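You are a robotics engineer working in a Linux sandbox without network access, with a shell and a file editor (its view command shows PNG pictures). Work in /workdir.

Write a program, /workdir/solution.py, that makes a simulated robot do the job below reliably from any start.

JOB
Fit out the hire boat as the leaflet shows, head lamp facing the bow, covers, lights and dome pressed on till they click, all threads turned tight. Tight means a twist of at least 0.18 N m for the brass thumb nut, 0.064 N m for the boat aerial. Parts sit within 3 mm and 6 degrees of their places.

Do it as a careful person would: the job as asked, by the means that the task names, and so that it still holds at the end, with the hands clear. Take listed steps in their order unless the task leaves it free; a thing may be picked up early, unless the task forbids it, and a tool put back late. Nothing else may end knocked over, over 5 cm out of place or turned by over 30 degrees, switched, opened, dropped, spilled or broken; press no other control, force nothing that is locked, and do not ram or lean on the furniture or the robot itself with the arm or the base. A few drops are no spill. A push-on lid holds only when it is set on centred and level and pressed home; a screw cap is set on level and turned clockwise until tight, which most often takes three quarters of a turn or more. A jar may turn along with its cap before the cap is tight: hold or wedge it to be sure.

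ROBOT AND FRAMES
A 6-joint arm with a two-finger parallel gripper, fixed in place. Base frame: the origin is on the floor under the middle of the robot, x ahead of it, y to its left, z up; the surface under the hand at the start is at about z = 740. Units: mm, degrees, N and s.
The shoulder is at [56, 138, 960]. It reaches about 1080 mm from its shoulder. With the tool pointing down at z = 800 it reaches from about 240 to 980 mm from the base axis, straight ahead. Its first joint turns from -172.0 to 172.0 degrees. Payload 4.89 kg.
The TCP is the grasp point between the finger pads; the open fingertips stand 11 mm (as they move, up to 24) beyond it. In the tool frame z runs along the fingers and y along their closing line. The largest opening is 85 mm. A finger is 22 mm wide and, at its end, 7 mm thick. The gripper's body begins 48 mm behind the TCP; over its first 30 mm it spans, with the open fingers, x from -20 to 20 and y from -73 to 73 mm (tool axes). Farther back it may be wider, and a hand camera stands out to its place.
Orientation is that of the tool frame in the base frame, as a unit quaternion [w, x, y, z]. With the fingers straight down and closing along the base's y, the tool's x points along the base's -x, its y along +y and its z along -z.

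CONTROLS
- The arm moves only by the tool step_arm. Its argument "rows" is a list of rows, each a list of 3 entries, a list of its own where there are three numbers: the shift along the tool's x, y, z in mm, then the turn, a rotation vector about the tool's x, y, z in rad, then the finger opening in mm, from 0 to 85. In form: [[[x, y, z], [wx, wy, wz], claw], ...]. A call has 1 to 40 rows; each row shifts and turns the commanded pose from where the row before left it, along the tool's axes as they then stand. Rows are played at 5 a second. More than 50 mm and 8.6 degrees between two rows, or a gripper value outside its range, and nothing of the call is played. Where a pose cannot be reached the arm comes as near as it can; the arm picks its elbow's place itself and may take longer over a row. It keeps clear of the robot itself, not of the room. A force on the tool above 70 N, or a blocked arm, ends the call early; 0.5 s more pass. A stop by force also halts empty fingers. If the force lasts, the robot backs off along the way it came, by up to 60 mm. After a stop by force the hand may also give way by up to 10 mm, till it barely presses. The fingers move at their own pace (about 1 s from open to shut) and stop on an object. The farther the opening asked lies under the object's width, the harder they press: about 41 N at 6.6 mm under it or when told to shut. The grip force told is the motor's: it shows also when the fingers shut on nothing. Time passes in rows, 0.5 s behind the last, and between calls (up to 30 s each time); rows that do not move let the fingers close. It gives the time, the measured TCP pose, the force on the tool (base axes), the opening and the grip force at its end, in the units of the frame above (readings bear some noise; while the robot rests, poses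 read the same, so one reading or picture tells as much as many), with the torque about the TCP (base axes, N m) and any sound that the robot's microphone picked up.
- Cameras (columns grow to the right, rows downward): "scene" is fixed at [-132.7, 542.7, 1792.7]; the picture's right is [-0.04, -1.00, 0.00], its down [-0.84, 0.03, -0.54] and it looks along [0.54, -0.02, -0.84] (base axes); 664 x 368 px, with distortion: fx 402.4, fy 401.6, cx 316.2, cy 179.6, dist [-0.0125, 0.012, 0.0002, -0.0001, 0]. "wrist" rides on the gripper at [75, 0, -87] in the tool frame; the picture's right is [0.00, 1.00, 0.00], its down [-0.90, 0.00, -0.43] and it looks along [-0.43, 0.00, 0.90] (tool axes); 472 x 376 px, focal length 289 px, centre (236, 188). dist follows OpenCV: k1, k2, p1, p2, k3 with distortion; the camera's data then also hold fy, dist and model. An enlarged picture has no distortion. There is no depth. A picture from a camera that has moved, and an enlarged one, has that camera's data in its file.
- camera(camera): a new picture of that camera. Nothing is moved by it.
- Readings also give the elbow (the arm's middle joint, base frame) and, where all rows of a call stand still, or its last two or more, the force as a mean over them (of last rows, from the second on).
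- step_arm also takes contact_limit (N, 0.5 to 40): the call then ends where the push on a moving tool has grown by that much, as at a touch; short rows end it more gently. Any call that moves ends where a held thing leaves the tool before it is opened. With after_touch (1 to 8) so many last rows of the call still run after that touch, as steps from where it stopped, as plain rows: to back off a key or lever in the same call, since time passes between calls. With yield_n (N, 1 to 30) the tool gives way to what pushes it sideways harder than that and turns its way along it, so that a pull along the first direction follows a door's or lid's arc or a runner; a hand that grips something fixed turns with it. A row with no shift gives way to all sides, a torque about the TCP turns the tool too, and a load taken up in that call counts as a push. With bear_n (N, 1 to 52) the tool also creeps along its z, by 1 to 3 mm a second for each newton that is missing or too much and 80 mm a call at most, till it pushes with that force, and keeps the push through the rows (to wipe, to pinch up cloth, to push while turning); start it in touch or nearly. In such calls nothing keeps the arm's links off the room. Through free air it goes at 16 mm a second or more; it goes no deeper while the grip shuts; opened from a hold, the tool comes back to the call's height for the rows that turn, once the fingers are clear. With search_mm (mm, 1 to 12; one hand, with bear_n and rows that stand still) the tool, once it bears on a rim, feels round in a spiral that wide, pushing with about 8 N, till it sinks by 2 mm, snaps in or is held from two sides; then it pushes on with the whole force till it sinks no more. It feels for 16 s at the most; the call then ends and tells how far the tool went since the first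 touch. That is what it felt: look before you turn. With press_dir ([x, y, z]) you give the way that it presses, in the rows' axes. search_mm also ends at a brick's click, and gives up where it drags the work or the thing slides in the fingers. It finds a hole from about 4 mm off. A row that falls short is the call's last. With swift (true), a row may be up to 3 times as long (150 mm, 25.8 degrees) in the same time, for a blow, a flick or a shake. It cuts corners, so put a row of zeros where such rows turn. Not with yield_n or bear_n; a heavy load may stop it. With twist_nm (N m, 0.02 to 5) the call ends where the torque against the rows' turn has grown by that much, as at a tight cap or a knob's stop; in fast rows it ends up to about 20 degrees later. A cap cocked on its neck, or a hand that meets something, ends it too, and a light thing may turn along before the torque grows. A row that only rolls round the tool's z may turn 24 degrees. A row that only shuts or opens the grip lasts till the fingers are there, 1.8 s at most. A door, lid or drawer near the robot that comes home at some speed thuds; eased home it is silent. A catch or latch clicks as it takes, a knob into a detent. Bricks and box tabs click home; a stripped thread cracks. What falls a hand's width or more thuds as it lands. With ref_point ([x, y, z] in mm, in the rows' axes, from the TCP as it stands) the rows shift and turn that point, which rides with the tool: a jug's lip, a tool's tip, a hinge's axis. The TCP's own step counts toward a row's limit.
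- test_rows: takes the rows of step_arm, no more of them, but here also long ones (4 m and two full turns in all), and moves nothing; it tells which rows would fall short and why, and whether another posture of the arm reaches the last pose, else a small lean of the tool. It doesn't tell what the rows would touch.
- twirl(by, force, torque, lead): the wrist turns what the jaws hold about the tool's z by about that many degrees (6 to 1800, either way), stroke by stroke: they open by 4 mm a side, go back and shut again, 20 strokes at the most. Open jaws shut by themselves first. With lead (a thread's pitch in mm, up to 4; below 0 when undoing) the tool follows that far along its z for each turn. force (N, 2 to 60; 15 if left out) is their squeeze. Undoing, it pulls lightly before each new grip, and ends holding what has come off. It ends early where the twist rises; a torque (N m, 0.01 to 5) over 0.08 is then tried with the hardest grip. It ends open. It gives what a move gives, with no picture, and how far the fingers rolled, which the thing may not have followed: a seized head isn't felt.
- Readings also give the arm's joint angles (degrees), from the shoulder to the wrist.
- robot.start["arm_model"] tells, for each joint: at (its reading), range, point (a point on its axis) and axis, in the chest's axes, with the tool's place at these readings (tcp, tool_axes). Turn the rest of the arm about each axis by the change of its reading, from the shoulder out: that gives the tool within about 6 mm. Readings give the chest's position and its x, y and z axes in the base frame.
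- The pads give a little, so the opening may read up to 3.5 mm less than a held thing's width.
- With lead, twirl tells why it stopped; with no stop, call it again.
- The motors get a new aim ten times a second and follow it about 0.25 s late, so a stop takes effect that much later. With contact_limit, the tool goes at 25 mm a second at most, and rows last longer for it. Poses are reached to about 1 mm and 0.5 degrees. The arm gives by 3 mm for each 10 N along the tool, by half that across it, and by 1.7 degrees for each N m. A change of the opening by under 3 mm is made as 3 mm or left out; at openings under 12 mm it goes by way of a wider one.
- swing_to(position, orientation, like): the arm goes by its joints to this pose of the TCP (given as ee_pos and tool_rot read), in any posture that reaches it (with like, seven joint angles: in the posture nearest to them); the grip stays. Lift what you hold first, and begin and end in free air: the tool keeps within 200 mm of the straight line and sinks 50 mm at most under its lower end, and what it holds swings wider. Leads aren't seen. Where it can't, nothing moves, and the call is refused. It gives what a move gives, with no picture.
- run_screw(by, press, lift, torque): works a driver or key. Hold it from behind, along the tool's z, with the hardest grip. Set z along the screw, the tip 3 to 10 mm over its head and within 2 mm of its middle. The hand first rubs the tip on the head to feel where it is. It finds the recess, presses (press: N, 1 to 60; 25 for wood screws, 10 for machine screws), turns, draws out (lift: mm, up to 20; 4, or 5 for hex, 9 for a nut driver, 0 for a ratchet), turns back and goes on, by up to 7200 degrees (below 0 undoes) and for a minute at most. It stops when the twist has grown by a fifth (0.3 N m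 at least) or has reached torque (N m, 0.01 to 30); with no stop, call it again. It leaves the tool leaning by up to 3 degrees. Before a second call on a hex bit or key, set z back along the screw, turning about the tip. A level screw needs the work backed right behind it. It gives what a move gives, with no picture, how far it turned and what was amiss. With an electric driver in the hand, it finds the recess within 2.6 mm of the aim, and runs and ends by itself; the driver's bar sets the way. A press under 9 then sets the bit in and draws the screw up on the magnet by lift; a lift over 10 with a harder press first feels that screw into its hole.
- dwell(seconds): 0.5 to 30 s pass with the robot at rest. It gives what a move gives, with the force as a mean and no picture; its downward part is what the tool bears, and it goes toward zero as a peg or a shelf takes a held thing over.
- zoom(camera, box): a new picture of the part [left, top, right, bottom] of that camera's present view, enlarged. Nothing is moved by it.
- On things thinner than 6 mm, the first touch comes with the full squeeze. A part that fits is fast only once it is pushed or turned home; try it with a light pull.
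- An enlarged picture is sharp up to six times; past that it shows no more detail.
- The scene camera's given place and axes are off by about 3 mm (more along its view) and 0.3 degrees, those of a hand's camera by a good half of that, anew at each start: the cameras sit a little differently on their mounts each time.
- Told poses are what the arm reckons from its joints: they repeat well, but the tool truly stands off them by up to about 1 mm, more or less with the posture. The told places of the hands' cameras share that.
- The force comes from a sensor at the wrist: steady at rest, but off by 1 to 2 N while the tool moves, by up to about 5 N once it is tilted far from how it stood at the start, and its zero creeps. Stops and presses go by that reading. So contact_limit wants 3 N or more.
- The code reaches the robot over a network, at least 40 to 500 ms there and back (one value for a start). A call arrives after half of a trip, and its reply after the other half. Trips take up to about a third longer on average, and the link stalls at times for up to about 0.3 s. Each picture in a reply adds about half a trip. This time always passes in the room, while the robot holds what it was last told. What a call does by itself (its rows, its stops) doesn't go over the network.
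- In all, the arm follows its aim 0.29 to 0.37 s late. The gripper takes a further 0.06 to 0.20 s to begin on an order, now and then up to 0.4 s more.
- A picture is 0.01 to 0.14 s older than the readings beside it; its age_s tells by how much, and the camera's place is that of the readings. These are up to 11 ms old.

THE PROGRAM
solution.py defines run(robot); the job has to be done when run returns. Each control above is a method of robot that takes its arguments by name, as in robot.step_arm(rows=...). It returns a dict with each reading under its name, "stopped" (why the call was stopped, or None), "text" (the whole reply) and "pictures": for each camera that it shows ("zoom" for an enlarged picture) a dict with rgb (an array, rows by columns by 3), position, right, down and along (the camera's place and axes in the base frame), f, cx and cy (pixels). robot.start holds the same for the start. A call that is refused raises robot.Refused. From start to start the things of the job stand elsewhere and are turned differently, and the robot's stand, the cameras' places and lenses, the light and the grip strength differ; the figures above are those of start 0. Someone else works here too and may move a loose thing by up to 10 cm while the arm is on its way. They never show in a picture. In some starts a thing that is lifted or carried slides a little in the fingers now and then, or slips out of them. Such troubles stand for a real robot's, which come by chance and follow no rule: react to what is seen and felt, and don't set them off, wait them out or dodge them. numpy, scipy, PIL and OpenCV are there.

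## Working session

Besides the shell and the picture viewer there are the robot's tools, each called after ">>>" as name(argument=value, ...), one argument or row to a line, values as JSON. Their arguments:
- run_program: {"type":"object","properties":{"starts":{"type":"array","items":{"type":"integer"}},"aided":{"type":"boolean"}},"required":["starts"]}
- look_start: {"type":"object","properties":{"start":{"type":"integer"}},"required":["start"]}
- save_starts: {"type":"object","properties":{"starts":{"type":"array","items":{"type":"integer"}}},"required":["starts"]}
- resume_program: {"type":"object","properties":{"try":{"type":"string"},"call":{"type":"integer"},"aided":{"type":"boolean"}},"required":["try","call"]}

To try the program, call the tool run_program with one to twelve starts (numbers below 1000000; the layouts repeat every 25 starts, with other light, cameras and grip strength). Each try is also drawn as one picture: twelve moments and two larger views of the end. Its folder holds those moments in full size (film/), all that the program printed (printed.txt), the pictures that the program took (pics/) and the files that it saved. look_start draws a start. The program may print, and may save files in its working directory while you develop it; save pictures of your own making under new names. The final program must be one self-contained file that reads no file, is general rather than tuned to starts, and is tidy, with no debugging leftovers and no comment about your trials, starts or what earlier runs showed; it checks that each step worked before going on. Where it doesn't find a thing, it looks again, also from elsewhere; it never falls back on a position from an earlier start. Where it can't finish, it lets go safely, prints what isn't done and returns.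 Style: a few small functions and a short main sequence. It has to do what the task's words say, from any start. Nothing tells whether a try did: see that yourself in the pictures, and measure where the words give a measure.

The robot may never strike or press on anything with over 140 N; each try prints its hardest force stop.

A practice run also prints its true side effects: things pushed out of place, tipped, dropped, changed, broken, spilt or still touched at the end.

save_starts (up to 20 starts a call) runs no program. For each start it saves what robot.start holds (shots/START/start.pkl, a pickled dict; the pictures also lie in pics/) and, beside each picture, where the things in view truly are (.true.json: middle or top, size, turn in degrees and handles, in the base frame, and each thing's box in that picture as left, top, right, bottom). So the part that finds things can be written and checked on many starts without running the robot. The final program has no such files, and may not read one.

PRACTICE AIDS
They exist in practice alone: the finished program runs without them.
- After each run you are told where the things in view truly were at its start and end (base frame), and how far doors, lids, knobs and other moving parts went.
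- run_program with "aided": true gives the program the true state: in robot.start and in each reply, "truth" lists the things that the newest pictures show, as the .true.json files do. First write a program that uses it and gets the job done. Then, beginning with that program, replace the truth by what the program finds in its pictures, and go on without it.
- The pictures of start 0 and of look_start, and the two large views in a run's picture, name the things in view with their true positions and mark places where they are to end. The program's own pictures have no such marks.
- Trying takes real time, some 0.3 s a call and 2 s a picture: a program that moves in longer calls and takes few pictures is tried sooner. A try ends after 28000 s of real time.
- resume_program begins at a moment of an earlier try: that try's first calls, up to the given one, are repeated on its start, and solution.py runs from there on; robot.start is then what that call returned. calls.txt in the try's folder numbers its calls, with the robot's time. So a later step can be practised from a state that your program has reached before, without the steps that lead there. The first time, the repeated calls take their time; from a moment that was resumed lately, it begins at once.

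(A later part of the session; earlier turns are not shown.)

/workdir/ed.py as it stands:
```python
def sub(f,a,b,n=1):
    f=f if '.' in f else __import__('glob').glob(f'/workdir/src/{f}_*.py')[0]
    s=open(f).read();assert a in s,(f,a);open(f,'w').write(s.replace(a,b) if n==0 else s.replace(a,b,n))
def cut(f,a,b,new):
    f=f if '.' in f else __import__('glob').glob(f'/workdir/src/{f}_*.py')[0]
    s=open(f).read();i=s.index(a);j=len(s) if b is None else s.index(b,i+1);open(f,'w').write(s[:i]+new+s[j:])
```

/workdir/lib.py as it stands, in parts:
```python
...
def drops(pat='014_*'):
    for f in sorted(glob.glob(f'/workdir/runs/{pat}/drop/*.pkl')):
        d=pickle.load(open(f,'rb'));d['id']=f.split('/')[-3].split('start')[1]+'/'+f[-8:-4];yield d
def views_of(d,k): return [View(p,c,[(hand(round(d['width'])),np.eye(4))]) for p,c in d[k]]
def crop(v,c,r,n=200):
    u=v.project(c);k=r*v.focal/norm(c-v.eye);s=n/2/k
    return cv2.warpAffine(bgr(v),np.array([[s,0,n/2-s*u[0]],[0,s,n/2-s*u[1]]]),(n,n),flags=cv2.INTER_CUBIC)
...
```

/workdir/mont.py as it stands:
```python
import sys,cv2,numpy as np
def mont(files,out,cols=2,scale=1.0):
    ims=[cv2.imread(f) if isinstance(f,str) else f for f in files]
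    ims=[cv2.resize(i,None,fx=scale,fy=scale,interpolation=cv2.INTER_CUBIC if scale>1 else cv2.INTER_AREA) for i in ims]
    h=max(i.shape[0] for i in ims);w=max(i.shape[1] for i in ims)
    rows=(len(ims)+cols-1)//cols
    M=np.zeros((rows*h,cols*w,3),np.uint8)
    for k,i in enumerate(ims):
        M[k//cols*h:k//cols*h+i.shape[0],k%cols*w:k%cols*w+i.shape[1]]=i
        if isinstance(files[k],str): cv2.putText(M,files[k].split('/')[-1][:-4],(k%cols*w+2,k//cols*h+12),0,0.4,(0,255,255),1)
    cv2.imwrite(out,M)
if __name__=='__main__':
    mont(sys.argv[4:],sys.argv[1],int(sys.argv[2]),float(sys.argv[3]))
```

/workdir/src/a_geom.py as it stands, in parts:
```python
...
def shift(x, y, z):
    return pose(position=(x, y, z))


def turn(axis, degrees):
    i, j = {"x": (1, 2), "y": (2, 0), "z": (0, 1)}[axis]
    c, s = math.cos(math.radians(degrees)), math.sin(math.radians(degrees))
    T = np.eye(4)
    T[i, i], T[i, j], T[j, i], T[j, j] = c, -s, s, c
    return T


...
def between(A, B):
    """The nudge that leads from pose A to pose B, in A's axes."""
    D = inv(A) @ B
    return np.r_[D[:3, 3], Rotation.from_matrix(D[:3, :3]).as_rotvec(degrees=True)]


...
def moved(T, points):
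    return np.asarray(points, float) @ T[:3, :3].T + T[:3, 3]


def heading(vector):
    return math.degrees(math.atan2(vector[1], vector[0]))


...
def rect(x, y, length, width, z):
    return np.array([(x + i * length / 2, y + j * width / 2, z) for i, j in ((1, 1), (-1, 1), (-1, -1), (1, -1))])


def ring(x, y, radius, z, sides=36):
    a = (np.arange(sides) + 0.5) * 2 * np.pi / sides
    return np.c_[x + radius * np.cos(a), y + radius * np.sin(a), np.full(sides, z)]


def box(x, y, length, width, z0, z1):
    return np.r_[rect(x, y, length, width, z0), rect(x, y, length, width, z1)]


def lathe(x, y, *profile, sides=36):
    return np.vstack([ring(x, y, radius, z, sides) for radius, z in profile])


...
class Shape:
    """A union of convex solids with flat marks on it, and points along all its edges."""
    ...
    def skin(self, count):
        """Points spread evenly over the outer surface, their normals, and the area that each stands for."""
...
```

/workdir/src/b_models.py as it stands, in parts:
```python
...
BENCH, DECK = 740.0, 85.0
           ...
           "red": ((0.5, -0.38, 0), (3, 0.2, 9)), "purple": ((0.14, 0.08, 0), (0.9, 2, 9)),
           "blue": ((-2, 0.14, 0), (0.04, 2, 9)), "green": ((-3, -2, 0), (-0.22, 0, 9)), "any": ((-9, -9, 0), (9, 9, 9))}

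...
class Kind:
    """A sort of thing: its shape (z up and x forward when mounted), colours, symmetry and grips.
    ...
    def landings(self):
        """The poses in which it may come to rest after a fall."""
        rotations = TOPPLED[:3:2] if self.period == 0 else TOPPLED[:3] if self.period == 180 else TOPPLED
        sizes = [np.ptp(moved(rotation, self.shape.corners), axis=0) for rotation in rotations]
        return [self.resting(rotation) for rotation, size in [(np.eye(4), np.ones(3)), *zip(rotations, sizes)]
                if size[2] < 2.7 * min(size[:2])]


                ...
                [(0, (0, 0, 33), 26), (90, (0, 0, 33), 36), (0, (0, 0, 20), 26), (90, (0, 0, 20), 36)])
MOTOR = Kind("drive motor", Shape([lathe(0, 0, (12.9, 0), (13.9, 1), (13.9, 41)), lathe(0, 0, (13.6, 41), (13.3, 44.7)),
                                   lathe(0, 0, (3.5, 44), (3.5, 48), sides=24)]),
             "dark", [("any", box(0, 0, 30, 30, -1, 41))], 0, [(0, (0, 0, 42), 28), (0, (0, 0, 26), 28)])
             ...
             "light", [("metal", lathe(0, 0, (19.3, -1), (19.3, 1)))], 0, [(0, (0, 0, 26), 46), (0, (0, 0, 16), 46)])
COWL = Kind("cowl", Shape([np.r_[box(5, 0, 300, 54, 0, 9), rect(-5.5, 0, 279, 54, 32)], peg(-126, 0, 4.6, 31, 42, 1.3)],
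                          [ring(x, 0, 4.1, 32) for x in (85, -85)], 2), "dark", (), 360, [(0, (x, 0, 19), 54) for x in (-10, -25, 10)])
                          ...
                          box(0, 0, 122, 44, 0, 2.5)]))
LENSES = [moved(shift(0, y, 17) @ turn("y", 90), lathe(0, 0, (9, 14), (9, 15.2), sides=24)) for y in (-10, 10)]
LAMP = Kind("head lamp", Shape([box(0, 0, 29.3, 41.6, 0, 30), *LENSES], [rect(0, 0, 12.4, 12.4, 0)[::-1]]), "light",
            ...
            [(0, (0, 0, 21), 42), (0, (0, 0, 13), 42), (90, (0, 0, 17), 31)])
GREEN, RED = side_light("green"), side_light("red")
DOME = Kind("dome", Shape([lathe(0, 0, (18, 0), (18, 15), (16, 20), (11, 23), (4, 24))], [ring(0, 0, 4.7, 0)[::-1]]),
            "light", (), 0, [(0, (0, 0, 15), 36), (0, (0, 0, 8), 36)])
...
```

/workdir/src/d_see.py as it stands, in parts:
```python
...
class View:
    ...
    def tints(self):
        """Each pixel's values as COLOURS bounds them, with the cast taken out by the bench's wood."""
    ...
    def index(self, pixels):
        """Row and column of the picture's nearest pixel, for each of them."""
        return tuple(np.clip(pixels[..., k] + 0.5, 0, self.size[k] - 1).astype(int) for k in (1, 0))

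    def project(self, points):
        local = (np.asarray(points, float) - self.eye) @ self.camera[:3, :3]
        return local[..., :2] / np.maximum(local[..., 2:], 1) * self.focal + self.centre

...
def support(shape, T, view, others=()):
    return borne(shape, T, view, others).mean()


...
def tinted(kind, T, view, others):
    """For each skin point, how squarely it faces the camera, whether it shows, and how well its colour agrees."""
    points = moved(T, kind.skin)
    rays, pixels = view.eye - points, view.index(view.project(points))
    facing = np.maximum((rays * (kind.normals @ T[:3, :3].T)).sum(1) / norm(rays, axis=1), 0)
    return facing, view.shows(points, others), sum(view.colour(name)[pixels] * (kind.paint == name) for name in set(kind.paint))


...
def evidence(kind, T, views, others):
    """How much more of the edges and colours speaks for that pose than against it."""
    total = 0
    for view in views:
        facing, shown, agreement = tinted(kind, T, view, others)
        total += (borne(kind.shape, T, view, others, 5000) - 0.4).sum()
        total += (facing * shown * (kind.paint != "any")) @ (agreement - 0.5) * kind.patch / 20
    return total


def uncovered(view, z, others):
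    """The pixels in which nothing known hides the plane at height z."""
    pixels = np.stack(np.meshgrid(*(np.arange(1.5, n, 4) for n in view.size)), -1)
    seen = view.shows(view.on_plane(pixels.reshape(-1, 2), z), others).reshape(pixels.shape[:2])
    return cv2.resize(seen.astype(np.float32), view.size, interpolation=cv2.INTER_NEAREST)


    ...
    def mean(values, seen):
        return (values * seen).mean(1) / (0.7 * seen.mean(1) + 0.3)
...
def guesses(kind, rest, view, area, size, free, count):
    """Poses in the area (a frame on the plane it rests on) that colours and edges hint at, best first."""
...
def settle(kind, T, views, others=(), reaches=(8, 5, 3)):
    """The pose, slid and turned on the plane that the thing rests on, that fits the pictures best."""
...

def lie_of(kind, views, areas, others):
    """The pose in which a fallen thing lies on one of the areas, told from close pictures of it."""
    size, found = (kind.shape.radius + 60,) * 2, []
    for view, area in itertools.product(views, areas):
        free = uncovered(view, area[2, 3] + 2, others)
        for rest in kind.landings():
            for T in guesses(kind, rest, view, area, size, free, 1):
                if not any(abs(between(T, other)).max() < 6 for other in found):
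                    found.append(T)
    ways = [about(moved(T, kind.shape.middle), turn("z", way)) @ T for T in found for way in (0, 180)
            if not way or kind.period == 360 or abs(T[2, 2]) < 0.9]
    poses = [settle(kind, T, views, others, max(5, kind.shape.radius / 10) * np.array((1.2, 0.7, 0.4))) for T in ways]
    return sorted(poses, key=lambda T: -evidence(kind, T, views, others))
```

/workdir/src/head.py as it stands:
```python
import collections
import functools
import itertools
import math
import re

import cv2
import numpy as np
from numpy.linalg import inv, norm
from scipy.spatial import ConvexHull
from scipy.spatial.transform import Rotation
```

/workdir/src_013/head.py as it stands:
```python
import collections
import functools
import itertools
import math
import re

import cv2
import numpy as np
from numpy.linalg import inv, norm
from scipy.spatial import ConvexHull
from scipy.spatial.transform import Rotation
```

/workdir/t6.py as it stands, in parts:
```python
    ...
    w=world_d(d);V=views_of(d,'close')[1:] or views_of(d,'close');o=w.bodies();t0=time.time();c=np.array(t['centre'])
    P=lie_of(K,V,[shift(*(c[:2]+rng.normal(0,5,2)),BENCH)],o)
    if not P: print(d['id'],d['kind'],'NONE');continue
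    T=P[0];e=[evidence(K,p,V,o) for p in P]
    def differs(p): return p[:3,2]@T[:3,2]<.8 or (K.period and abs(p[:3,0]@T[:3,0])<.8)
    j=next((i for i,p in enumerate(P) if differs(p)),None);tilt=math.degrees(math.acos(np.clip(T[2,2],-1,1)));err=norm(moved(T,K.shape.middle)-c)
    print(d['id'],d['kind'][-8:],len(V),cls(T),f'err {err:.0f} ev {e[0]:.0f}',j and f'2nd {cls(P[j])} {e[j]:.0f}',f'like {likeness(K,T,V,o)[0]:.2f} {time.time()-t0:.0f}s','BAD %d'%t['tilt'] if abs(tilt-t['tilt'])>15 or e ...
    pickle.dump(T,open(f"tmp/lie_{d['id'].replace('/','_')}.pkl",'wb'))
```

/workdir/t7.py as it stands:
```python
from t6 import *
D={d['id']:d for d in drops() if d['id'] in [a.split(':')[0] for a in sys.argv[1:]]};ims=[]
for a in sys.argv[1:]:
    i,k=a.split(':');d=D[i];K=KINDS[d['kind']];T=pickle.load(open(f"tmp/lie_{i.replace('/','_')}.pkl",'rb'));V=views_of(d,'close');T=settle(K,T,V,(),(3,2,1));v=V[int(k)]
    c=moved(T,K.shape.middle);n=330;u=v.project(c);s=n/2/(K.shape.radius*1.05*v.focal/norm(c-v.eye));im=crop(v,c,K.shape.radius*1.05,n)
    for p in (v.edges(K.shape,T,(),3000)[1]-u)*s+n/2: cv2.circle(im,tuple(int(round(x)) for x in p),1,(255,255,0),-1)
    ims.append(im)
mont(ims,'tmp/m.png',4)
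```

View /workdir/start0/pics/000_scene.png

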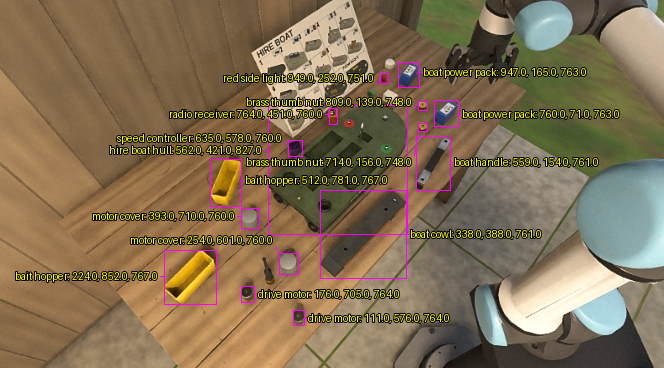

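```bash
cd /workdir && python3 - <<'P'
from lib import *
for d in drops():
    t=d['truth']
    if any(k in d['kind'] for k in ('motor','dome','lamp','handle','cowl','nut')): print(d['id'],d['kind'],len(d['wide']),len(d['close']),t['foot_top_z'],t['tilt'],t.get('size'))
P
cat t4.py; cat c4.py; cat p1.py
```

```text
0/0183 drive motor 1 5 [734.0, 773.0] 91 [28.0, 28.0, 48.0]
0/0199 drive motor 1 0 [-5.0, 33.0] 90 [28.0, 28.0, 48.0]
0/0230 motor cover 1 5 [740.0, 780.0] 0 [46.0, 46.0, 40.0]
10/0177 drive motor 0 3 [800.0, 848.0] 0 [28.0, 28.0, 48.0]
10/0206 drive motor 1 4 [735.0, 773.0] 90 [28.0, 28.0, 48.0]
10/0237 motor cover 1 5 [733.0, 792.0] 88 [46.0, 46.0, 40.0]
10/0253 motor cover 1 0 [-5.0, 51.0] 90 [46.0, 46.0, 40.0]
10/0284 cowl 1 5 [740.0, 782.0] 0 [300.0, 54.0, 42.0]
10/0312 handle 0 5 [800.0, 842.0] 0 [196.0, 24.0, 42.0]
10/0340 thumb nut 0 5 [799.0, 817.0] 0 [30.0, 30.0, 17.0]
10/0368 thumb nut 1 4 [740.0, 757.0] 0 [30.0, 30.0, 17.0]
10/0481 dome 1 5 [740.0, 762.0] 180 [36.0, 36.0, 22.0]
11/0183 drive motor 1 4 [734.0, 774.0] 90 [28.0, 28.0, 48.0]
11/0215 drive motor 1 5 [736.0, 772.0] 90 [28.0, 28.0, 48.0]
11/0249 motor cover 1 5 [740.0, 780.0] 180 [46.0, 46.0, 40.0]
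11/0275 cowl 0 4 [800.0, 842.0] 0 [300.0, 54.0, 42.0]
11/0306 handle 1 5 [740.0, 782.0] 0 [196.0, 24.0, 42.0]
11/0338 thumb nut 1 5 [740.0, 757.0] 0 [30.0, 30.0, 17.0]
11/0366 thumb nut 1 4 [740.0, 757.0] 0 [30.0, 30.0, 17.0]
11/0446 head lamp 1 4 [740.0, 770.0] 180 [30.0, 42.0, 30.0]
3/0143 drive motor 0 5 [800.0, 848.0] 0 [28.0, 28.0, 48.0]
3/0181 cowl 1 5 [740.0, 782.0] 0 [300.0, 54.0, 42.0]
3/0212 handle 1 5 [740.0, 764.0] 90 [196.0, 24.0, 42.0]
3/0244 thumb nut 1 5 [740.0, 757.0] 180 [30.0, 30.0, 17.0]
3/0272 thumb nut 1 4 [740.0, 757.0] 0 [30.0, 30.0, 17.0]
3/0392 dome 1 4 [740.0, 762.0] 180 [36.0, 36.0, 22.0]
4/0181 drive motor 1 5 [735.0, 773.0] 90 [28.0, 28.0, 48.0]
4/0206 motor cover 1 5 [740.0, 780.0] 0 [46.0, 46.0, 40.0]
4/0222 motor cover 1 0 [-4.0, 50.0] 90 [46.0, 46.0, 40.0]
4/0250 cowl 0 5 [800.0, 843.0] 0 [300.0, 54.0, 42.0]
4/0281 handle 1 5 [740.0, 782.0] 0 [196.0, 24.0, 42.0]
4/0310 thumb nut 0 5 [800.0, 817.0] 0 [30.0, 30.0, 17.0]
6/0178 drive motor 1 5 [734.0, 774.0] 90 [28.0, 28.0, 48.0]
6/0209 drive motor 1 5 [736.0, 772.0] 90 [28.0, 28.0, 48.0]
6/0240 motor cover 1 5 [740.0, 780.0] 0 [46.0, 46.0, 40.0]
6/0274 cowl 1 5 [740.0, 782.0] 0 [300.0, 54.0, 42.0]
6/0305 handle 1 5 [740.0, 764.0] 90 [196.0, 24.0, 42.0]
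6/0339 thumb nut 1 5 [740.0, 757.0] 0 [30.0, 30.0, 17.0]
8/0145 drive motor 1 5 [740.0, 768.0] 90 [28.0, 28.0, 48.0]
8/0161 motor cover 0 0 [740.0, 780.0] 0 [46.0, 46.0, 40.0]
8/0299 dome 1 4 [740.0, 762.0] 180 [36.0, 36.0, 22.0]
9/0168 drive motor 1 0 [736.0, 772.0] 90 [28.0, 28.0, 48.0]
9/0194 drive motor 1 3 [740.0, 768.0] 90 [28.0, 28.0, 48.0]
9/0281 thumb nut 1 4 [740.0, 757.0] 0 [30.0, 30.0, 17.0]
9/0315 head lamp 1 4 [740.0, 782.0] 90 [30.0, 42.0, 30.0]
9/0378 dome 1 5 [740.0, 762.0] 180 [36.0, 36.0, 22.0]
from lib import *
K={k.name:k for k in globals().values() if isinstance(k,Kind)}
R=collections.defaultdict(list)
class A: pass
for f in sorted(glob.glob('runs/013_start*/dat/*_hand.pkl')):
    d=pickle.load(open(f,'rb'))
    if not d[6] or (len(sys.argv)>1 and not any(a in d[2] for a in sys.argv[1:])): continue
    v=View(d[0],d[1],[(hand(round(d[5])),np.eye(4))]);a=A();a.held=Thing(K[d[2]]);a.in_hand=d[3];a.width=d[5];a.tool=v.tool;a.hold=A();a.hold.width=d[5];a.look=lambda *k:v
    gauge(a);P=shift(0,0,fingertip(a.width)-8);e=between(P,a.in_hand@inv(d[3])@P)
    R[d[2]+(' lying' if abs((v.tool@d[3])[2,2])<.5 else '')].append(e[:5])
for k,e in R.items(): e=np.array(e);print(f'{k:22s}',len(e),'med',np.median(e,0).round(1),'mad',(1.5*np.median(abs(e-np.median(e,0)),0)).round(1),'out',[x.round(1).tolist() for x in e if abs(x-np.median(e,0)).max()>3][:3])
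from lib import *
cal=pickle.load(open('tmp/cal.pkl','rb'));TP=pickle.load(open('tmp/poses.pkl','rb'))
for s in map(int,sys.argv[1:]):
    H,E=cal[s];v=View(start(s)['pictures']['scene']);V=[View(p,E,[(hand(85),np.eye(4))]) for k,p in survey(s)][3:];t0=time.time()
    w=World();w.hull=H;w.area=level(H,BENCH)@turn('z',180*(H[:2,1]@H[:2,3]<0))
    w.card=best_match(CARD,[v],w.area,(1400,900),w.bodies(),.33);B=best_match(BOAT,[v],shift(0,0,825),(2200,2200),(),.45);print(round(likeness(BOAT,B,[v])[0],2),round(likeness(CARD,w.card,[v],w.bodies([CARD]))[0],2),end=' ')
    w.card=settle(CARD,w.card,V,w.bodies([CARD]),(25,15,8,4))
    spot(w,V)
    err=lambda k,T:min([norm(U[:2,3]-T[:2,3]) for n,U in TP[s] if n==k.name],default=-1)
    print(s,round(time.time()-t0,1),[t.kind.name for t in w.missing()],' '.join(f'{t.kind.name.split()[-1][:3]}{likeness(t.kind,t.pose,V,w.bodies([t]))[0]*100:.0f}'+('!!' if err(t.kind,t.pose)>3 else '') for t in w.loose()))
    ims=[]
    for v in V:
        im=bgr(v,1.3)
        for t in w.loose(): draw(im,v,t.shape,t.pose,1.3)
        draw(im,v,CARD.shape,w.card,1.3,(0,0,255));ims.append(im)
    mont(ims,f'tmp/d{s}.png',3)
    pickle.dump((w.hull,w.card,w.area,[t.pose for t in w.things]),open(f'tmp/det{s}.pkl','wb'))
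from lib import *
class A: joints=np.zeros(6)
for s in map(int,sys.argv[1:]):
    w=world_of(s);out=[]
    for st in STEPS:
        for n in range(5):
            t0=time.time()
            try: t,g,rot=plan(A,w,st)
            except Trouble as e:
                out.append(f'{st.kind.name} NONE {time.time()-t0:.0f}s');t=next((t for t in w.loose() if t.kind is st.kind),None);break
            c,o=opening_for(w,t,g)
            if rot is not None or g.tilt or c>3 or time.time()-t0>3: out.append(f'{t.kind.name[-6:]}{"" if rot is None else " H" if rot is t.pose else " U"} t{g.tilt} sk{norm(between(g.tool,g.entry)[3:]):.0f} o{o-g.width:.0f}/{c:.0f} {time.time()-t0:.0f}s')
            if rot is None: break
            T=placing(w,t,inv(g.tool),g.width,parking(w,t,t.pose[:3,3],rot),30)[1];out[-1]+=f' d{norm(T[:2,3]-t.pose[:2,3]):.0f}';t.pose=T
        if t: t.pose=None;t.seat=shift(*st.seat)
    print(s,'|'.join(out),flush=True)
```

```bash
cd /workdir && python3 - <<'P'
from lib import *
ims=[]
for d in drops():
    if d['id'] in ('0/0183','10/0206','11/0183','4/0181','6/0178','6/0209'):
        V=views_of(d,'close');c=np.array(d['truth']['centre'])
        ims+=[crop(v,c,34,230) for v in V[:4]]
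mont(ims,'tmp/m.png',8)
P
```

```text
(no output)
```

View /workdir/tmp/m.png

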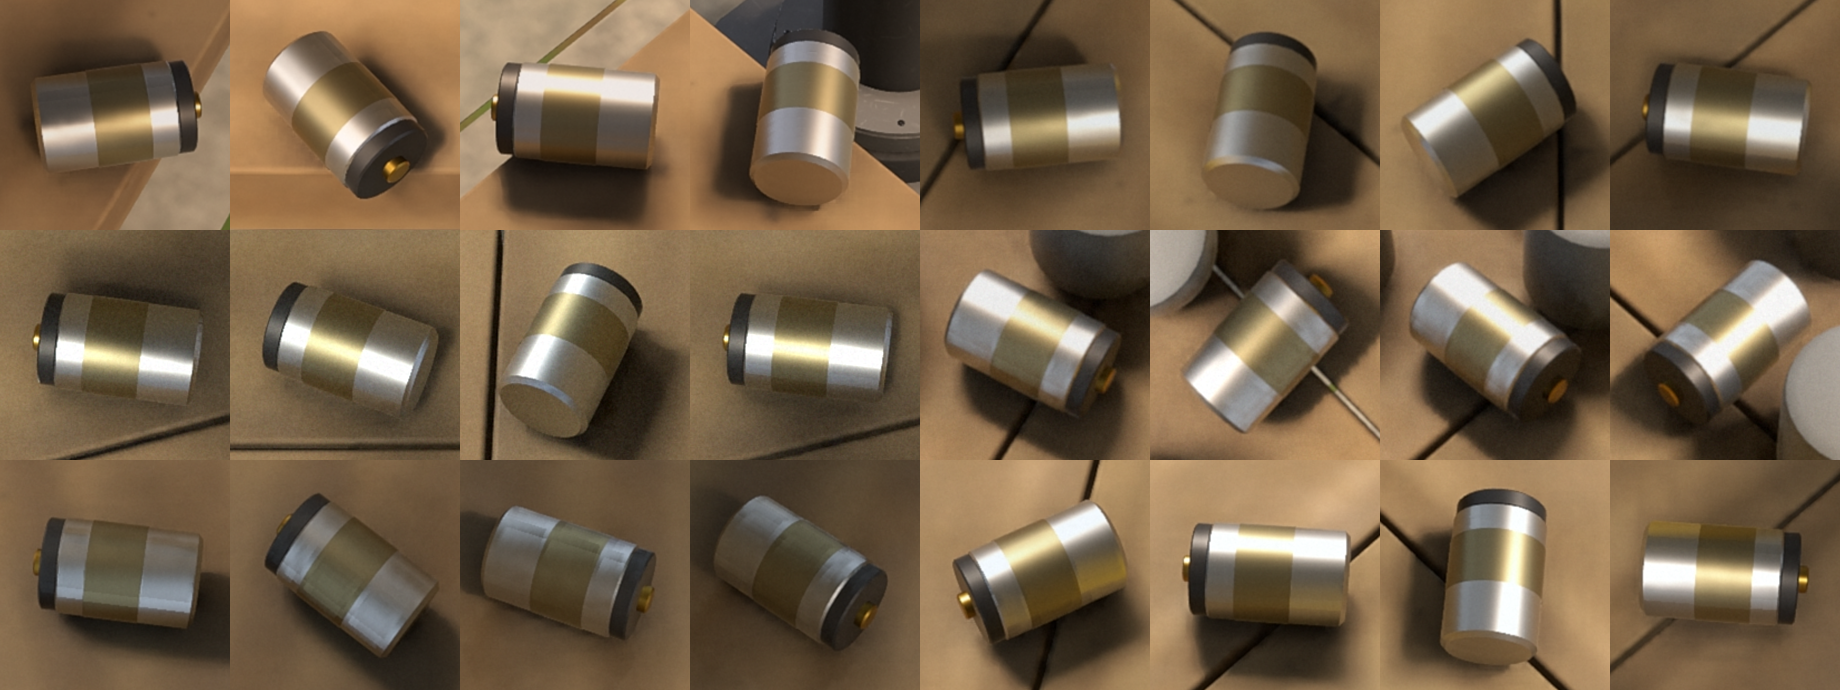

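```bash
cd /workdir && cat mfit.py && python3 - <<'P'
from ed import *
cut('b','MOTOR = Kind','COWL = Kind','''MOTOR = Kind("drive motor", Shape([lathe(0, 0, (12.9, 0), (13.9, 1), (13.9, 40.8)), lathe(0, 0, (13.9, 16.4), (13.9, 32.8)),
                                   lathe(0, 0, (13.6, 40.8), (13.3, 44.7)), lathe(0, 0, (3.2, 44), (3.2, 48), sides=24)]),
             "dark", [("any", box(0, 0, 30, 30, -1, 40.8)), ("metal", box(0, 0, 30, 30, 1, 40)), ("brass", box(0, 0, 30, 30, 16.4, 32.8))],
             0, [(0, (0, 0, 42), 28), (0, (0, 0, 26), 28)])
COVER = Kind("motor cover", Shape([lathe(0, 0, (23, 0), (23, 37.1), (20.5, 40))], [ring(0, 0, 19.3, 0)[::-1]]),
             "light", [("metal", lathe(0, 0, (19.3, -1), (19.3, 1)))], 0, [(0, (0, 0, 26), 46), (0, (0, 0, 16), 46)])
''')
P
python3 - <<'P'
from lib import *
from t6 import *
for d in drops():
    if d['kind']=='drive motor' and d['close'] and d['truth']['tilt']>45:
        V=views_of(d,'close');c=np.array(d['truth']['centre']);K=MOTOR
        best=max((settle(K,shift(*c[:2],BENCH)@turn('z',a)@K.landings()[1],V,(),(5,3,2,1)) for a in range(0,360,30)),key=lambda T:sum(support(K.shape,T,v) for v in V))
        pickle.dump(best,open(f"tmp/lie_{d['id'].replace('/','_')}.pkl",'wb'))
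        out=[]
        for name in ('dark','metal','brass'):
            t=[]
            for v in V:
                f,s,a=tinted(K,best,v,());m=(f>.5)&(K.paint==name);t.append(v.tints[v.index(v.project(moved(best,K.skin[m])))])
            t=np.vstack(t);out.append(f'{name} {np.percentile(t[:,:2],[20,50,80],axis=0).T.round(2).tolist()}')
        print(d['id'],round(np.mean([support(K.shape,best,v) for v in V]),2),*out[1:])
P
python3 t7.py 0/0183:0 0/0183:1 10/0206:2 11/0183:2 4/0181:1 6/0178:2 6/0209:0 6/0209:3
```

```text
# joint fit of model dimensions to saved 'see' and first 'hand' pictures
from lib import *
from scipy.spatial import cKDTree
def L(g,n,sides=36): return lathe(0,0,*[(getattr(g,f'r{i}'),getattr(g,f'z{i}')) for i in n],sides=sides)
def lens(g,y,r,x0,x1): return moved(shift(0,y,g.lz)@turn('y',90),lathe(0,0,(r,x0),(r,x1),sides=24))
J={
'head lamp':(dict(l=29,w=42,h=31),lambda g:([box(0,0,g.l,g.w,0,g.h)],[]),'l w h'),
'motor cover':(dict(r0=23,z0=0,r1=23,z1=38.5,r2=21.5,z2=40),lambda g:([L(g,range(3))],[]),'r0 r1 z1 r2'),
'aerial':(dict(r0=12,z0=0,r1=12,z1=16,r2=8.9,z2=20.5,r3=8.9,z3=70.5,r4=4,z4=81,r5=4,z5=146,r6=5,z6=155),lambda g:([L(g,range(3),24),L(g,(2,3,4),24),L(g,(4,5),16),lathe(0,0,(g.r6,g.z5),(g.r6,g.z6-2),(g.r6-2,g.z6),sides=16)],[]),'r0 r1 z1 r2 z2 r3 z3 z4 z5 r6'),
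'hopper':(dict(l=130,w=50,l0=121,w0=43,h=54.5,t=2.9),lambda g:([np.r_[rect(0,0,g.l0,g.w0,0),rect(0,0,g.l,g.w,g.h)]],[rect(0,0,g.l-2*g.t,g.w-2*g.t,g.h)]),'l w h t'),
'thumb nut':(dict(r=14.5,h=17,h0=4,ri=3.25),lambda g:([lathe(0,0,(g.r,g.h0),(g.r,g.h))],[ring(0,0,g.ri,g.h)]),'r h0 ri'),
'dome':(dict(r0=18,z0=0,r1=18,z1=8,r2=16,z2=14,r3=11,z3=20,r4=4,z4=23),lambda g:([L(g,range(5))],[]),'r0 r1 r2 r3 r4'),
'light':(dict(r0=11.5,z0=0,r1=11.5,z1=19,r2=10.2,z2=24.5,r3=7,z3=28,r4=3,z4=29),lambda g:([L(g,range(5),24)],[]),'r0 r1 r2 r3'),
'cowl':(dict(a=-145,b=155,c=134,w=54,w1=54,h=32,h0=9,s=85,ri=4.1,px=-126,pr=4.6,ph=42),lambda g:([np.r_[box((g.a+g.b)/2,0,g.b-g.a,g.w,0,g.h0),rect((g.a+g.c)/2,0,g.c-g.a,g.w1,g.h)],peg(g.px,0,g.pr,g.h-1,g.ph,1.3)],[ring(s,0,g.ri,g.h) for s in (g.s,-g.s)]),'a b c w1 h ri px'),
}
name=sys.argv[1];x,sh,free=J[name];free=free.split();obs=[]
for a in sys.argv[2:]:
    if '=' in a: k,v=a.split('=');x[k]=float(v)
    elif a.startswith('+'): free=a[1:].split(',')
    else:
        for f in sorted(glob.glob(f'runs/{a}/dat/*_[sh][ea][en]*.pkl')):
            d=pickle.load(open(f,'rb'))
            if name not in d[2]: continue
            if 'see' in f: obs.append([View(d[0],d[1]),d[3],np.zeros(3),'see',f])
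            elif d[6] and norm(between(d[3],d[4]))<7:
                v=View(d[0],d[1],[(hand(round(d[5])),np.eye(4))]);obs.append([v,v.tool@d[3],np.zeros(3),'hand',f])
def T_of(o,p): 
    c=o[1][:3,3];return shift(p[0],p[1],0)@about(c,turn('z',p[2]))@o[1]
def mk(x): return Shape(*sh(type('o',(),x)),1)
def samples(o,S,p):
    _,u,n,sc=o[0].edges(S,T_of(o,p),(),3000);return u,n,sc
for R,fr in ((3,[]),(2,[]),(1.5,free),(1,free),(.7,free),(.5,free),(.5,free)):
    S=mk(x);Ss=[mk({**x,k:x[k]+.05}) for k in fr];H=np.eye(len(fr)+3*len(obs))*3;g=np.zeros(len(H));res=[]
    for i,o in enumerate(obs):
        u,n,sc=samples(o,S,o[2]);span=max(2,R/np.median(sc));off,st=o[0].steps(u,n,span)
        k=(st*np.exp(-.5*(off/span*1.5)**2)).argmax(1);s=st[np.arange(len(k)),k];r=off[k];w=s*(s>.15)/(1+(r/span*2.5)**2)*min(1,300/len(u))
        Jm=np.zeros((len(u),len(H)))
        def d(S2,p):
            u2,n2,_=samples(o,S2,p);j=cKDTree(u2).query(u)[1];v=((u2[j]-u)*n2[j]).sum(1)*np.sign((n2[j]*n).sum(1))/.05;v[(abs((n2[j]*n).sum(1))<.95)|(abs(v)>1.6/sc*(1+S.radius/50))]=0;return v
        for j,S2 in enumerate(Ss): Jm[:,j]=d(S2,o[2])
        for j in range(3): Jm[:,len(fr)+3*i+j]=d(S,o[2]+np.eye(3)[j]*.05)
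        H+=Jm.T@(Jm*w[:,None]);g+=Jm.T@(w*r);res.append((w*abs(r)*sc).sum()/w.sum())
    dx=np.linalg.solve(H,g)
    for j,k in enumerate(fr): x[k]+=dx[j]
    for i,o in enumerate(obs): o[2]=o[2]+dx[len(fr)+3*i:][:3]
sd=np.sqrt(np.diag(inv(H)))
print(name,len(obs),' '.join(f'{k}={x[k]:.2f}'+'?'*int(s>.15) for k,s in zip(free,sd)),'res',np.array(res))
S=mk(x);sel=obs[::max(1,len(obs)//4)][:4] if len(obs)<5 else obs[:2]+obs[-2:]
ims=[]
for o in sel:
    im=draw(bgr(o[0],2),o[0],S,T_of(o,o[2]),2);u=o[0].project(moved(T_of(o,o[2]),S.corners))*2;a=np.clip(u.min(0)-20,0,None).astype(int);b=(u.max(0)+20).astype(int)
    im=im[a[1]:b[1],a[0]:b[0]];k=min(380/im.shape[0],380/im.shape[1]);ims.append(cv2.resize(im,None,fx=k,fy=k,interpolation=cv2.INTER_AREA if k<1 else cv2.INTER_CUBIC))
mont(ims,f'tmp/fit_{name.split()[-1]}.png',4)
0/0183 0.71 metal [[0.0, 0.04, 0.15], [-0.17, -0.05, 0.01]] brass [[0.07, 0.1, 0.17], [-0.39, -0.3, -0.24]]
10/0206 0.69 metal [[0.01, 0.06, 0.14], [-0.2, -0.07, -0.0]] brass [[0.08, 0.11, 0.19], [-0.43, -0.31, -0.24]]
11/0183 0.76 metal [[0.02, 0.08, 0.15], [-0.24, -0.09, 0.0]] brass [[0.07, 0.11, 0.2], [-0.47, -0.31, -0.25]]
11/0215 0.63 metal [[0.0, 0.03, 0.13], [-0.22, -0.03, 0.01]] brass [[0.07, 0.1, 0.19], [-0.48, -0.29, -0.23]]
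4/0181 0.6 metal [[-0.02, 0.01, 0.06], [-0.05, -0.0, 0.04]] brass [[0.04, 0.08, 0.12], [-0.31, -0.25, -0.2]]
6/0178 0.67 metal [[-0.05, 0.04, 0.15], [-0.24, -0.06, 0.04]] brass [[0.01, 0.09, 0.17], [-0.41, -0.3, -0.21]]
6/0209 0.66 metal [[-0.01, 0.07, 0.2], [-0.35, -0.08, 0.01]] brass [[0.08, 0.13, 0.22], [-0.53, -0.31, -0.23]]
8/0145 0.7 metal [[-0.03, 0.05, 0.15], [-0.2, -0.04, 0.05]] brass [[0.02, 0.09, 0.18], [-0.38, -0.26, -0.18]]
9/0194 0.67 metal [[0.01, 0.05, 0.12], [-0.19, -0.07, -0.02]] brass [[0.09, 0.11, 0.16], [-0.43, -0.32, -0.29]]
```

View /workdir/tmp/m.png

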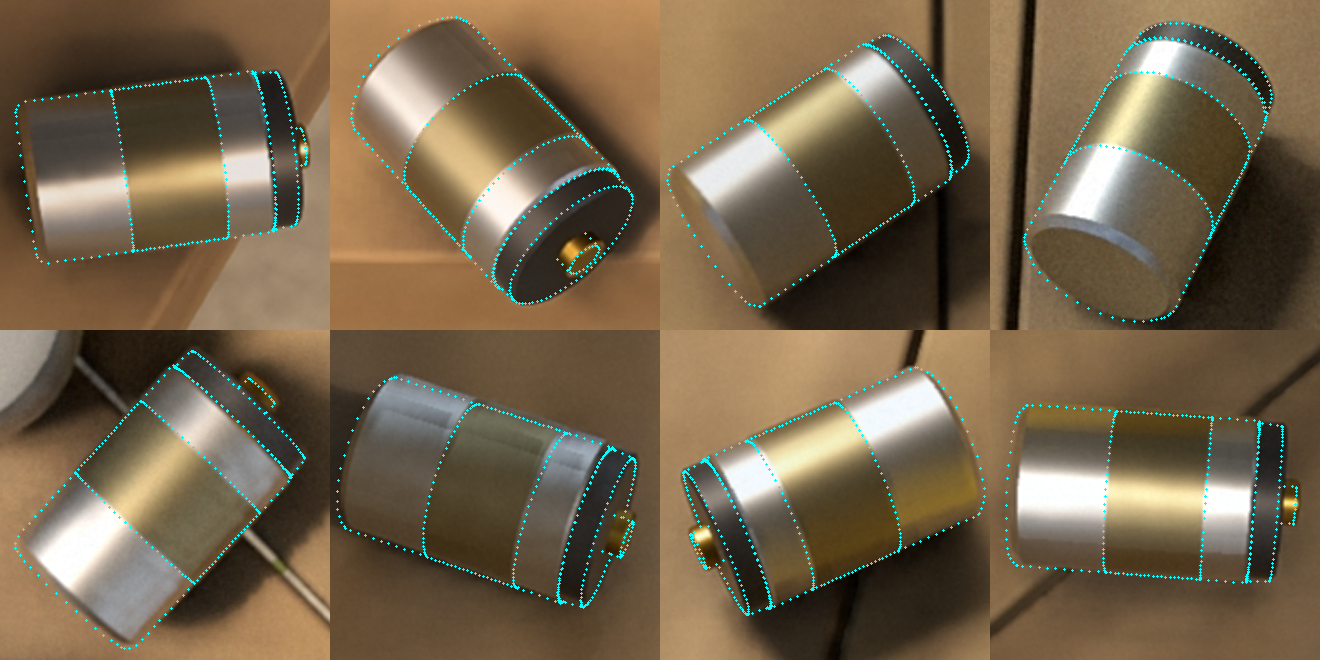

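```bash
cd /workdir && python3 - <<'P'
from ed import *
cut('b','MOTOR = Kind','COVER = Kind','''MOTOR = Kind("drive motor", Shape([lathe(0, 0, (12.9, 0), (13.9, 1), (13.9, 40)), lathe(0, 0, (13.9, 15.6), (13.9, 32)),
                                   lathe(0, 0, (13.6, 40), (13.4, 44)), lathe(0, 0, (3.2, 43.5), (3.2, 47.6), sides=24)]),
             "metal", [("any", box(0, 0, 30, 30, -1, 1)), ("gilt", box(0, 0, 30, 30, 15.6, 32)), ("dark", box(0, 0, 30, 30, 40, 44.5))],
             0, [(0, (0, 0, 42), 28), (0, (0, 0, 26), 28)])
''')
sub('b','"any": ((-9','"gilt": ((0, -0.6, 0), (0.22, -0.18, 9)), "any": ((-9')
sub('b','(18, 15), (16, 20), (11, 23), (4, 24))], [ring(0, 0, 4.7, 0)','(18, 14), (16, 18.6), (11, 21.4), (4, 22.3))], [ring(0, 0, 4.9, 0)')
sub('b','shift(0, y, 17) @ turn("y", 90), lathe(0, 0, (9, 14), (9, 15.2)','shift(0, y, 16.4) @ turn("y", 90), lathe(0, 0, (9, 14), (9, 15.2)')
P
python3 t6.py dome lamp cover; python3 t7.py 10/0481:1 10/0481:3 3/0392:2 9/0378:3 11/0446:1 11/0446:3 9/0315:1 9/0315:2 0/0230:2 10/0237:1 10/0237:2 11/0249:3
```

```text
0/0230 or cover 4 up err 0 ev 355 2nd top 104 like 0.67 3s 
10/0237 or cover 4 x err 1 ev 236 2nd x 97 like 0.30 3s 
10/0481 dome 4 top err 0 ev 383 2nd x 39 like 0.81 2s 
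11/0249 or cover 4 top err 0 ev 585 2nd up -6 like 0.45 3s 
11/0446 ead lamp 3 top err 0 ev 387 2nd x 367 like 0.70 5s 
3/0392 dome 3 top err 0 ev 353 2nd x 50 like 0.90 1s 
4/0206 or cover 4 up err 0 ev 326 2nd top 165 like 0.63 4s 
6/0240 or cover 4 up err 1 ev 324 2nd top 144 like 0.74 3s 
8/0299 dome 3 top err 1 ev 335 2nd x 41 like 0.85 1s 
9/0315 ead lamp 3 y err 1 ev 298 2nd y 235 like 0.63 4s 
9/0378 dome 4 top err 1 ev 422 2nd up 58 like 0.90 1s 
```

View /workdir/tmp/m.png

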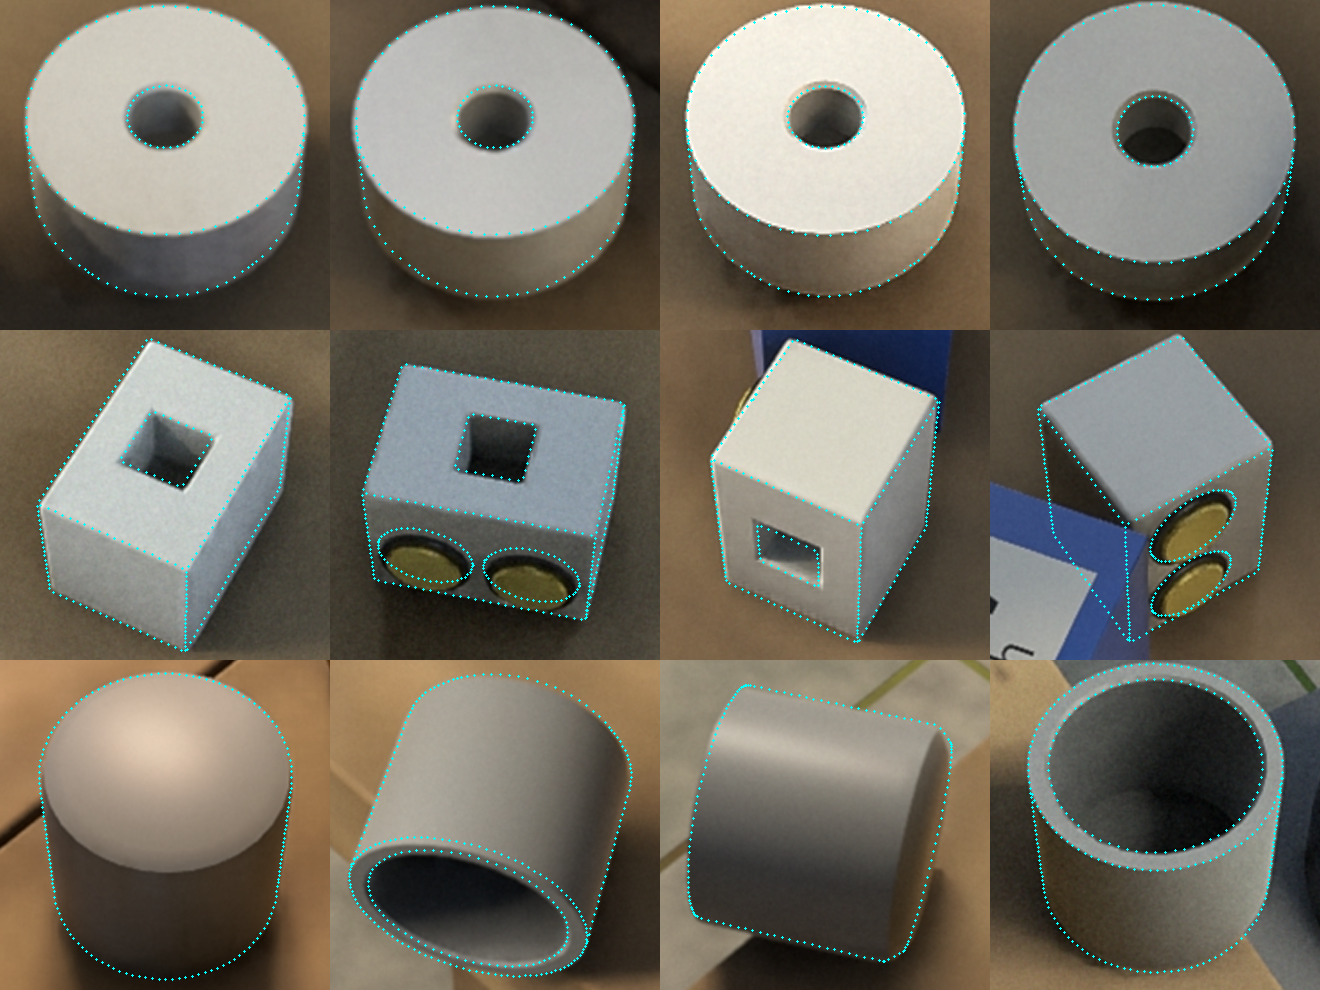

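```bash
cd /workdir && python3 - <<'P'
from ed import *
cut('b','COVER = Kind','COWL = Kind','''COVER = Kind("motor cover", Shape([lathe(0, 0, (23, 0), (23, 37)), lathe(0, 0, (22.7, 37), (19, 39), (10, 40))], [ring(0, 0, 19.3, 0)[::-1]]),
             "metal", [("light", box(0, 0, 50, 50, 37.1, 41))], 0, [(0, (0, 0, 26), 46), (0, (0, 0, 16), 46)])
''')
cut('b','LENSES = ','GREEN, RED','''LENSES = [moved(shift(0, y, 17) @ turn("y", 90), lathe(0, 0, (9, 14), (9, 15.6), sides=24)) for y in (-10, 10)]
LAMP = Kind("head lamp", Shape([box(0, 0, 29.3, 41.6, 0, 30), *LENSES], [rect(0, 0, 12.4, 12.4, 0)[::-1]]), "light",
            [("any", box(15, 0, 3, 38, 8, 26)), *(("brass", box(15.6, y, 1, 12, 11, 23)) for y in (-10, 10)),
             ("metal", box(0, 0, 13, 13, -1, 1))], 360, [(0, (0, 0, 21), 42), (0, (0, 0, 13), 42), (90, (0, 0, 17), 31)])
''')
cut('d','def lie_of',None,'''def lie_of(kind, views, area, others):
    """The pose in which a fallen thing lies near the middle of the area, told from close pictures of it."""
    def best(poses):
        reaches = max(5, kind.shape.radius / 10) * np.array((1.2, 0.7, 0.4))
        return max((settle(kind, T, views, others, reaches) for T in poses), key=lambda T: evidence(kind, T, views, others), default=None)
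    found = []
    for view in views:
        free = uncovered(view, area[2, 3] + 2, others)
        for rest in kind.landings():
            found += [T for T in guesses(kind, rest, view, area, (kind.shape.radius + 60,) * 2, free, 1)
                      if not any(abs(between(T, other)).max() < 6 for other in found)]
    if not found:
        return None
    first = best(found)
    middle = shift(*moved(first, kind.shape.middle)[:2], area[2, 3])
    bearing = heading(first[:2, np.argmax(norm(first[:2, :3], axis=0))])
    return best([first, *(middle @ turn("z", bearing + way) @ rest for rest in kind.landings()
                          for way in ((0,) if kind.period == 0 and abs(rest[2, 2]) > 0.9 else (0, 90, 180, 270)))])
''')
sub('d','kind.patch / 20','kind.patch / 10')
sub('t6.py','''    P=lie_of(K,V,[shift(*(c[:2]+rng.normal(0,5,2)),BENCH)],o)
    if not P: print(d['id'],d['kind'],'NONE');continue
    T=P[0];e=[evidence(K,p,V,o) for p in P]''','''    E=[];ev=evidence
    def evidence(K,T,V,o): e=ev(K,T,V,o);E.append((e,T));return e
    lie_of.__globals__['evidence']=evidence;T=lie_of(K,V,shift(*(c[:2]+rng.normal(0,5,2)),BENCH),o);evidence=lie_of.__globals__['evidence']=ev
    if T is None: print(d['id'],d['kind'],'NONE');continue
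    E.sort(key=lambda p:-p[0]);P=[p for _,p in E];e=[p for p,_ in E]''')
sub('t6.py','(K.period and abs(p[:3,0]@T[:3,0])<.8)','(K.period and (abs if K.period==180 else float)(p[:3,0]@T[:3,0])<.8)')
P
(python3 t6.py pack contr receiver motor hopper > tmp/a.txt &  python3 t6.py cowl handle nut aerial lamp light dome > tmp/b.txt; wait); cat tmp/a.txt tmp/b.txt | awk '{printf "%s; ", $0} END{print ""}' | sed 's/err //g; s/like //g; s/  */ /g'
```

```text
0/0062 wer pack 4 top 1 ev 874 2nd y 432 0.77 7s ; 0/0090 wer pack 3 up 0 ev 893 2nd top 168 0.76 6s ; 0/0121 ntroller 4 x 1 ev 705 2nd x 408 0.85 4s ; 0/0152 receiver 4 up 1 ev 502 2nd top 207 0.56 3s ; 0/0183 ve motor 4 x 1 ev 596 2nd x -21 0.48 3s ; 0/0230 or cover 4 up 0 ev 854 2nd top 573 0.57 4s ; 0/0330 hopper 3 up 1 ev 1581 2nd y 1043 0.71 11s ; 0/0359 hopper 3 y 1 ev 1269 2nd y 848 0.62 10s ; 10/0060 wer pack 3 up 1 ev 865 2nd top 127 0.69 6s ; 10/0092 wer pack 4 y 1 ev 1111 2nd y 714 0.77 9s ; 10/0123 ntroller 4 up 1 ev 518 2nd top 339 0.69 3s ; 10/0155 receiver 4 x 1 ev 591 2nd x 429 0.83 3s ; 10/0206 ve motor 3 x 1 ev 387 2nd x -34 0.56 2s ; 10/0237 or cover 4 x 1 ev 567 2nd x 493 0.32 5s ; 11/0062 wer pack 4 up 0 ev 1320 2nd top 269 0.87 8s ; 11/0090 wer pack 3 y 0 ev 880 2nd y 640 0.87 7s ; 11/0122 ntroller 4 x 1 ev 644 2nd x 459 0.82 4s ; 11/0153 receiver 4 x 0 ev 553 2nd x 422 0.86 3s ; 11/0183 ve motor 3 x 0 ev 458 2nd x 15 0.63 2s ; 11/0215 ve motor 4 x 1 ev 373 2nd x 161 0.36 3s ; 11/0249 or cover 4 top 0 ev 1039 2nd x 291 0.42 5s ; 11/0418 hopper 4 y 1 ev 1690 2nd top 1051 0.69 14s ; 3/0059 wer pack 2 up 1 ev 718 2nd top 166 0.88 4s ; 3/0115 receiver 3 y 1 ev 526 2nd y 395 0.87 3s ; 3/0302 hopper 2 up 1 ev 1086 2nd y 815 0.76 7s ; 4/0059 wer pack 3 up 0 ev 852 2nd top 56 0.75 6s ; 4/0087 wer pack 3 y 1 ev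 774 2nd y 431 0.71 8s ; 4/0118 ntroller 4 y 1 ev 479 2nd y 352 0.70 4s ; 4/0150 receiver 4 y 0 ev 535 2nd y 508 0.74 4s ; 4/0181 ve motor 4 x 1 ev 517 2nd x 191 0.51 3s ; 4/0206 or cover 4 up 0 ev 724 2nd top 541 0.47 4s ; 4/0347 hopper 4 y 0 ev 1373 2nd top 814 0.57 14s ; 6/0063 wer pack 4 up 1 ev 989 2nd top 202 0.65 9s ; 6/0088 wer pack 2 y 1 ev 533 2nd y 315 0.83 5s ; 6/0119 ntroller 4 up 1 ev 542 2nd top 434 0.68 4s ; 6/0178 ve motor 4 x 1 ev 542 2nd x 97 0.49 3s ; 6/0209 ve motor 4 x 0 ev 473 2nd x -32 0.51 2s ; 6/0240 or cover 4 up 1 ev 742 2nd top 519 0.57 3s ; 6/0389 hopper 4 y 1 ev 1588 2nd y 1053 0.59 13s ; 8/0059 wer pack 3 y 0 ev 762 2nd y 607 0.81 7s ; 8/0145 ve motor 4 x 1 ev 530 2nd x 58 0.49 3s ; 9/0062 wer pack 4 up 1 ev 1037 2nd top 133 0.71 9s ; 9/0090 wer pack 3 up 1 ev 870 2nd top 175 0.73 7s ; 9/0121 ntroller 4 x 1 ev 493 2nd x 313 0.77 3s ; 9/0152 receiver 4 y 1 ev 624 2nd y 545 0.85 3s ; 9/0194 ve motor 2 x 1 ev 286 2nd x 11 0.59 1s ; 0/0387 ed light 3 x 1 ev 236 2nd up 57 0.73 1s ; 10/0284 cowl 4 up 1 ev 2758 2nd up 2171 0.56 9s ; 10/0368 humb nut 3 up 1 ev 318 2nd top 22 0.81 1s ; 10/0400 aerial 4 x 1 ev 335 2nd up -277 0.48 1s ; 10/0481 dome 4 top 0 ev 448 2nd x 95 0.80 2s ; 11/0306 handle 4 up 1 ev 1739 2nd y 119 0.68 5s ; 11/0338 humb nut 4 up 1 ev 411 2nd top 164 0.83 1s ; 11/0366 humb nut 3 up 1 ev 312 2nd top 103 0.79 1s ; 11/0446 ead lamp 3 top 1 ev 526 2nd top 438 0.73 5s ; 3/0181 cowl 4 up 0 ev 1147 2nd up 673 0.41 7s ; 3/0212 handle 4 y 1 ev 1332 2nd top 266 0.60 5s ; 3/0244 humb nut 4 top 1 ev 489 2nd up 183 0.83 1s ; 3/0272 humb nut 3 up 1 ev 320 2nd top 97 0.79 1s ; 3/0392 dome 3 top 0 ev 420 2nd x 96 0.91 1s ; 4/0281 handle 4 up 0 ev 1759 2nd top -309 0.67 6s ; 6/0274 cowl 4 up 0 ev 2278 2nd up 1710 0.72 7s ; 6/0305 handle 4 y 1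 ev 1272 2nd y 1263 0.59 6s ; 6/0339 humb nut 4 up 1 ev 413 2nd top 96 0.81 1s ; 6/0452 ed light 4 x 1 ev 139 2nd up 23 0.76 1s ; 8/0267 en light 3 x 1 ev 186 2nd x 32 0.63 1s ; 8/0299 dome 3 top 1 ev 387 2nd x 76 0.85 1s ; 9/0281 humb nut 3 up 1 ev 300 2nd x 38 0.76 1s ; 9/0315 ead lamp 3 y 1 ev 399 2nd y 307 0.65 4s ; 9/0343 en light 3 x 1 ev 144 2nd up 50 0.60 1s ; 9/0378 dome 4 top 1 ev 507 2nd up 118 0.90 2s ; 
```

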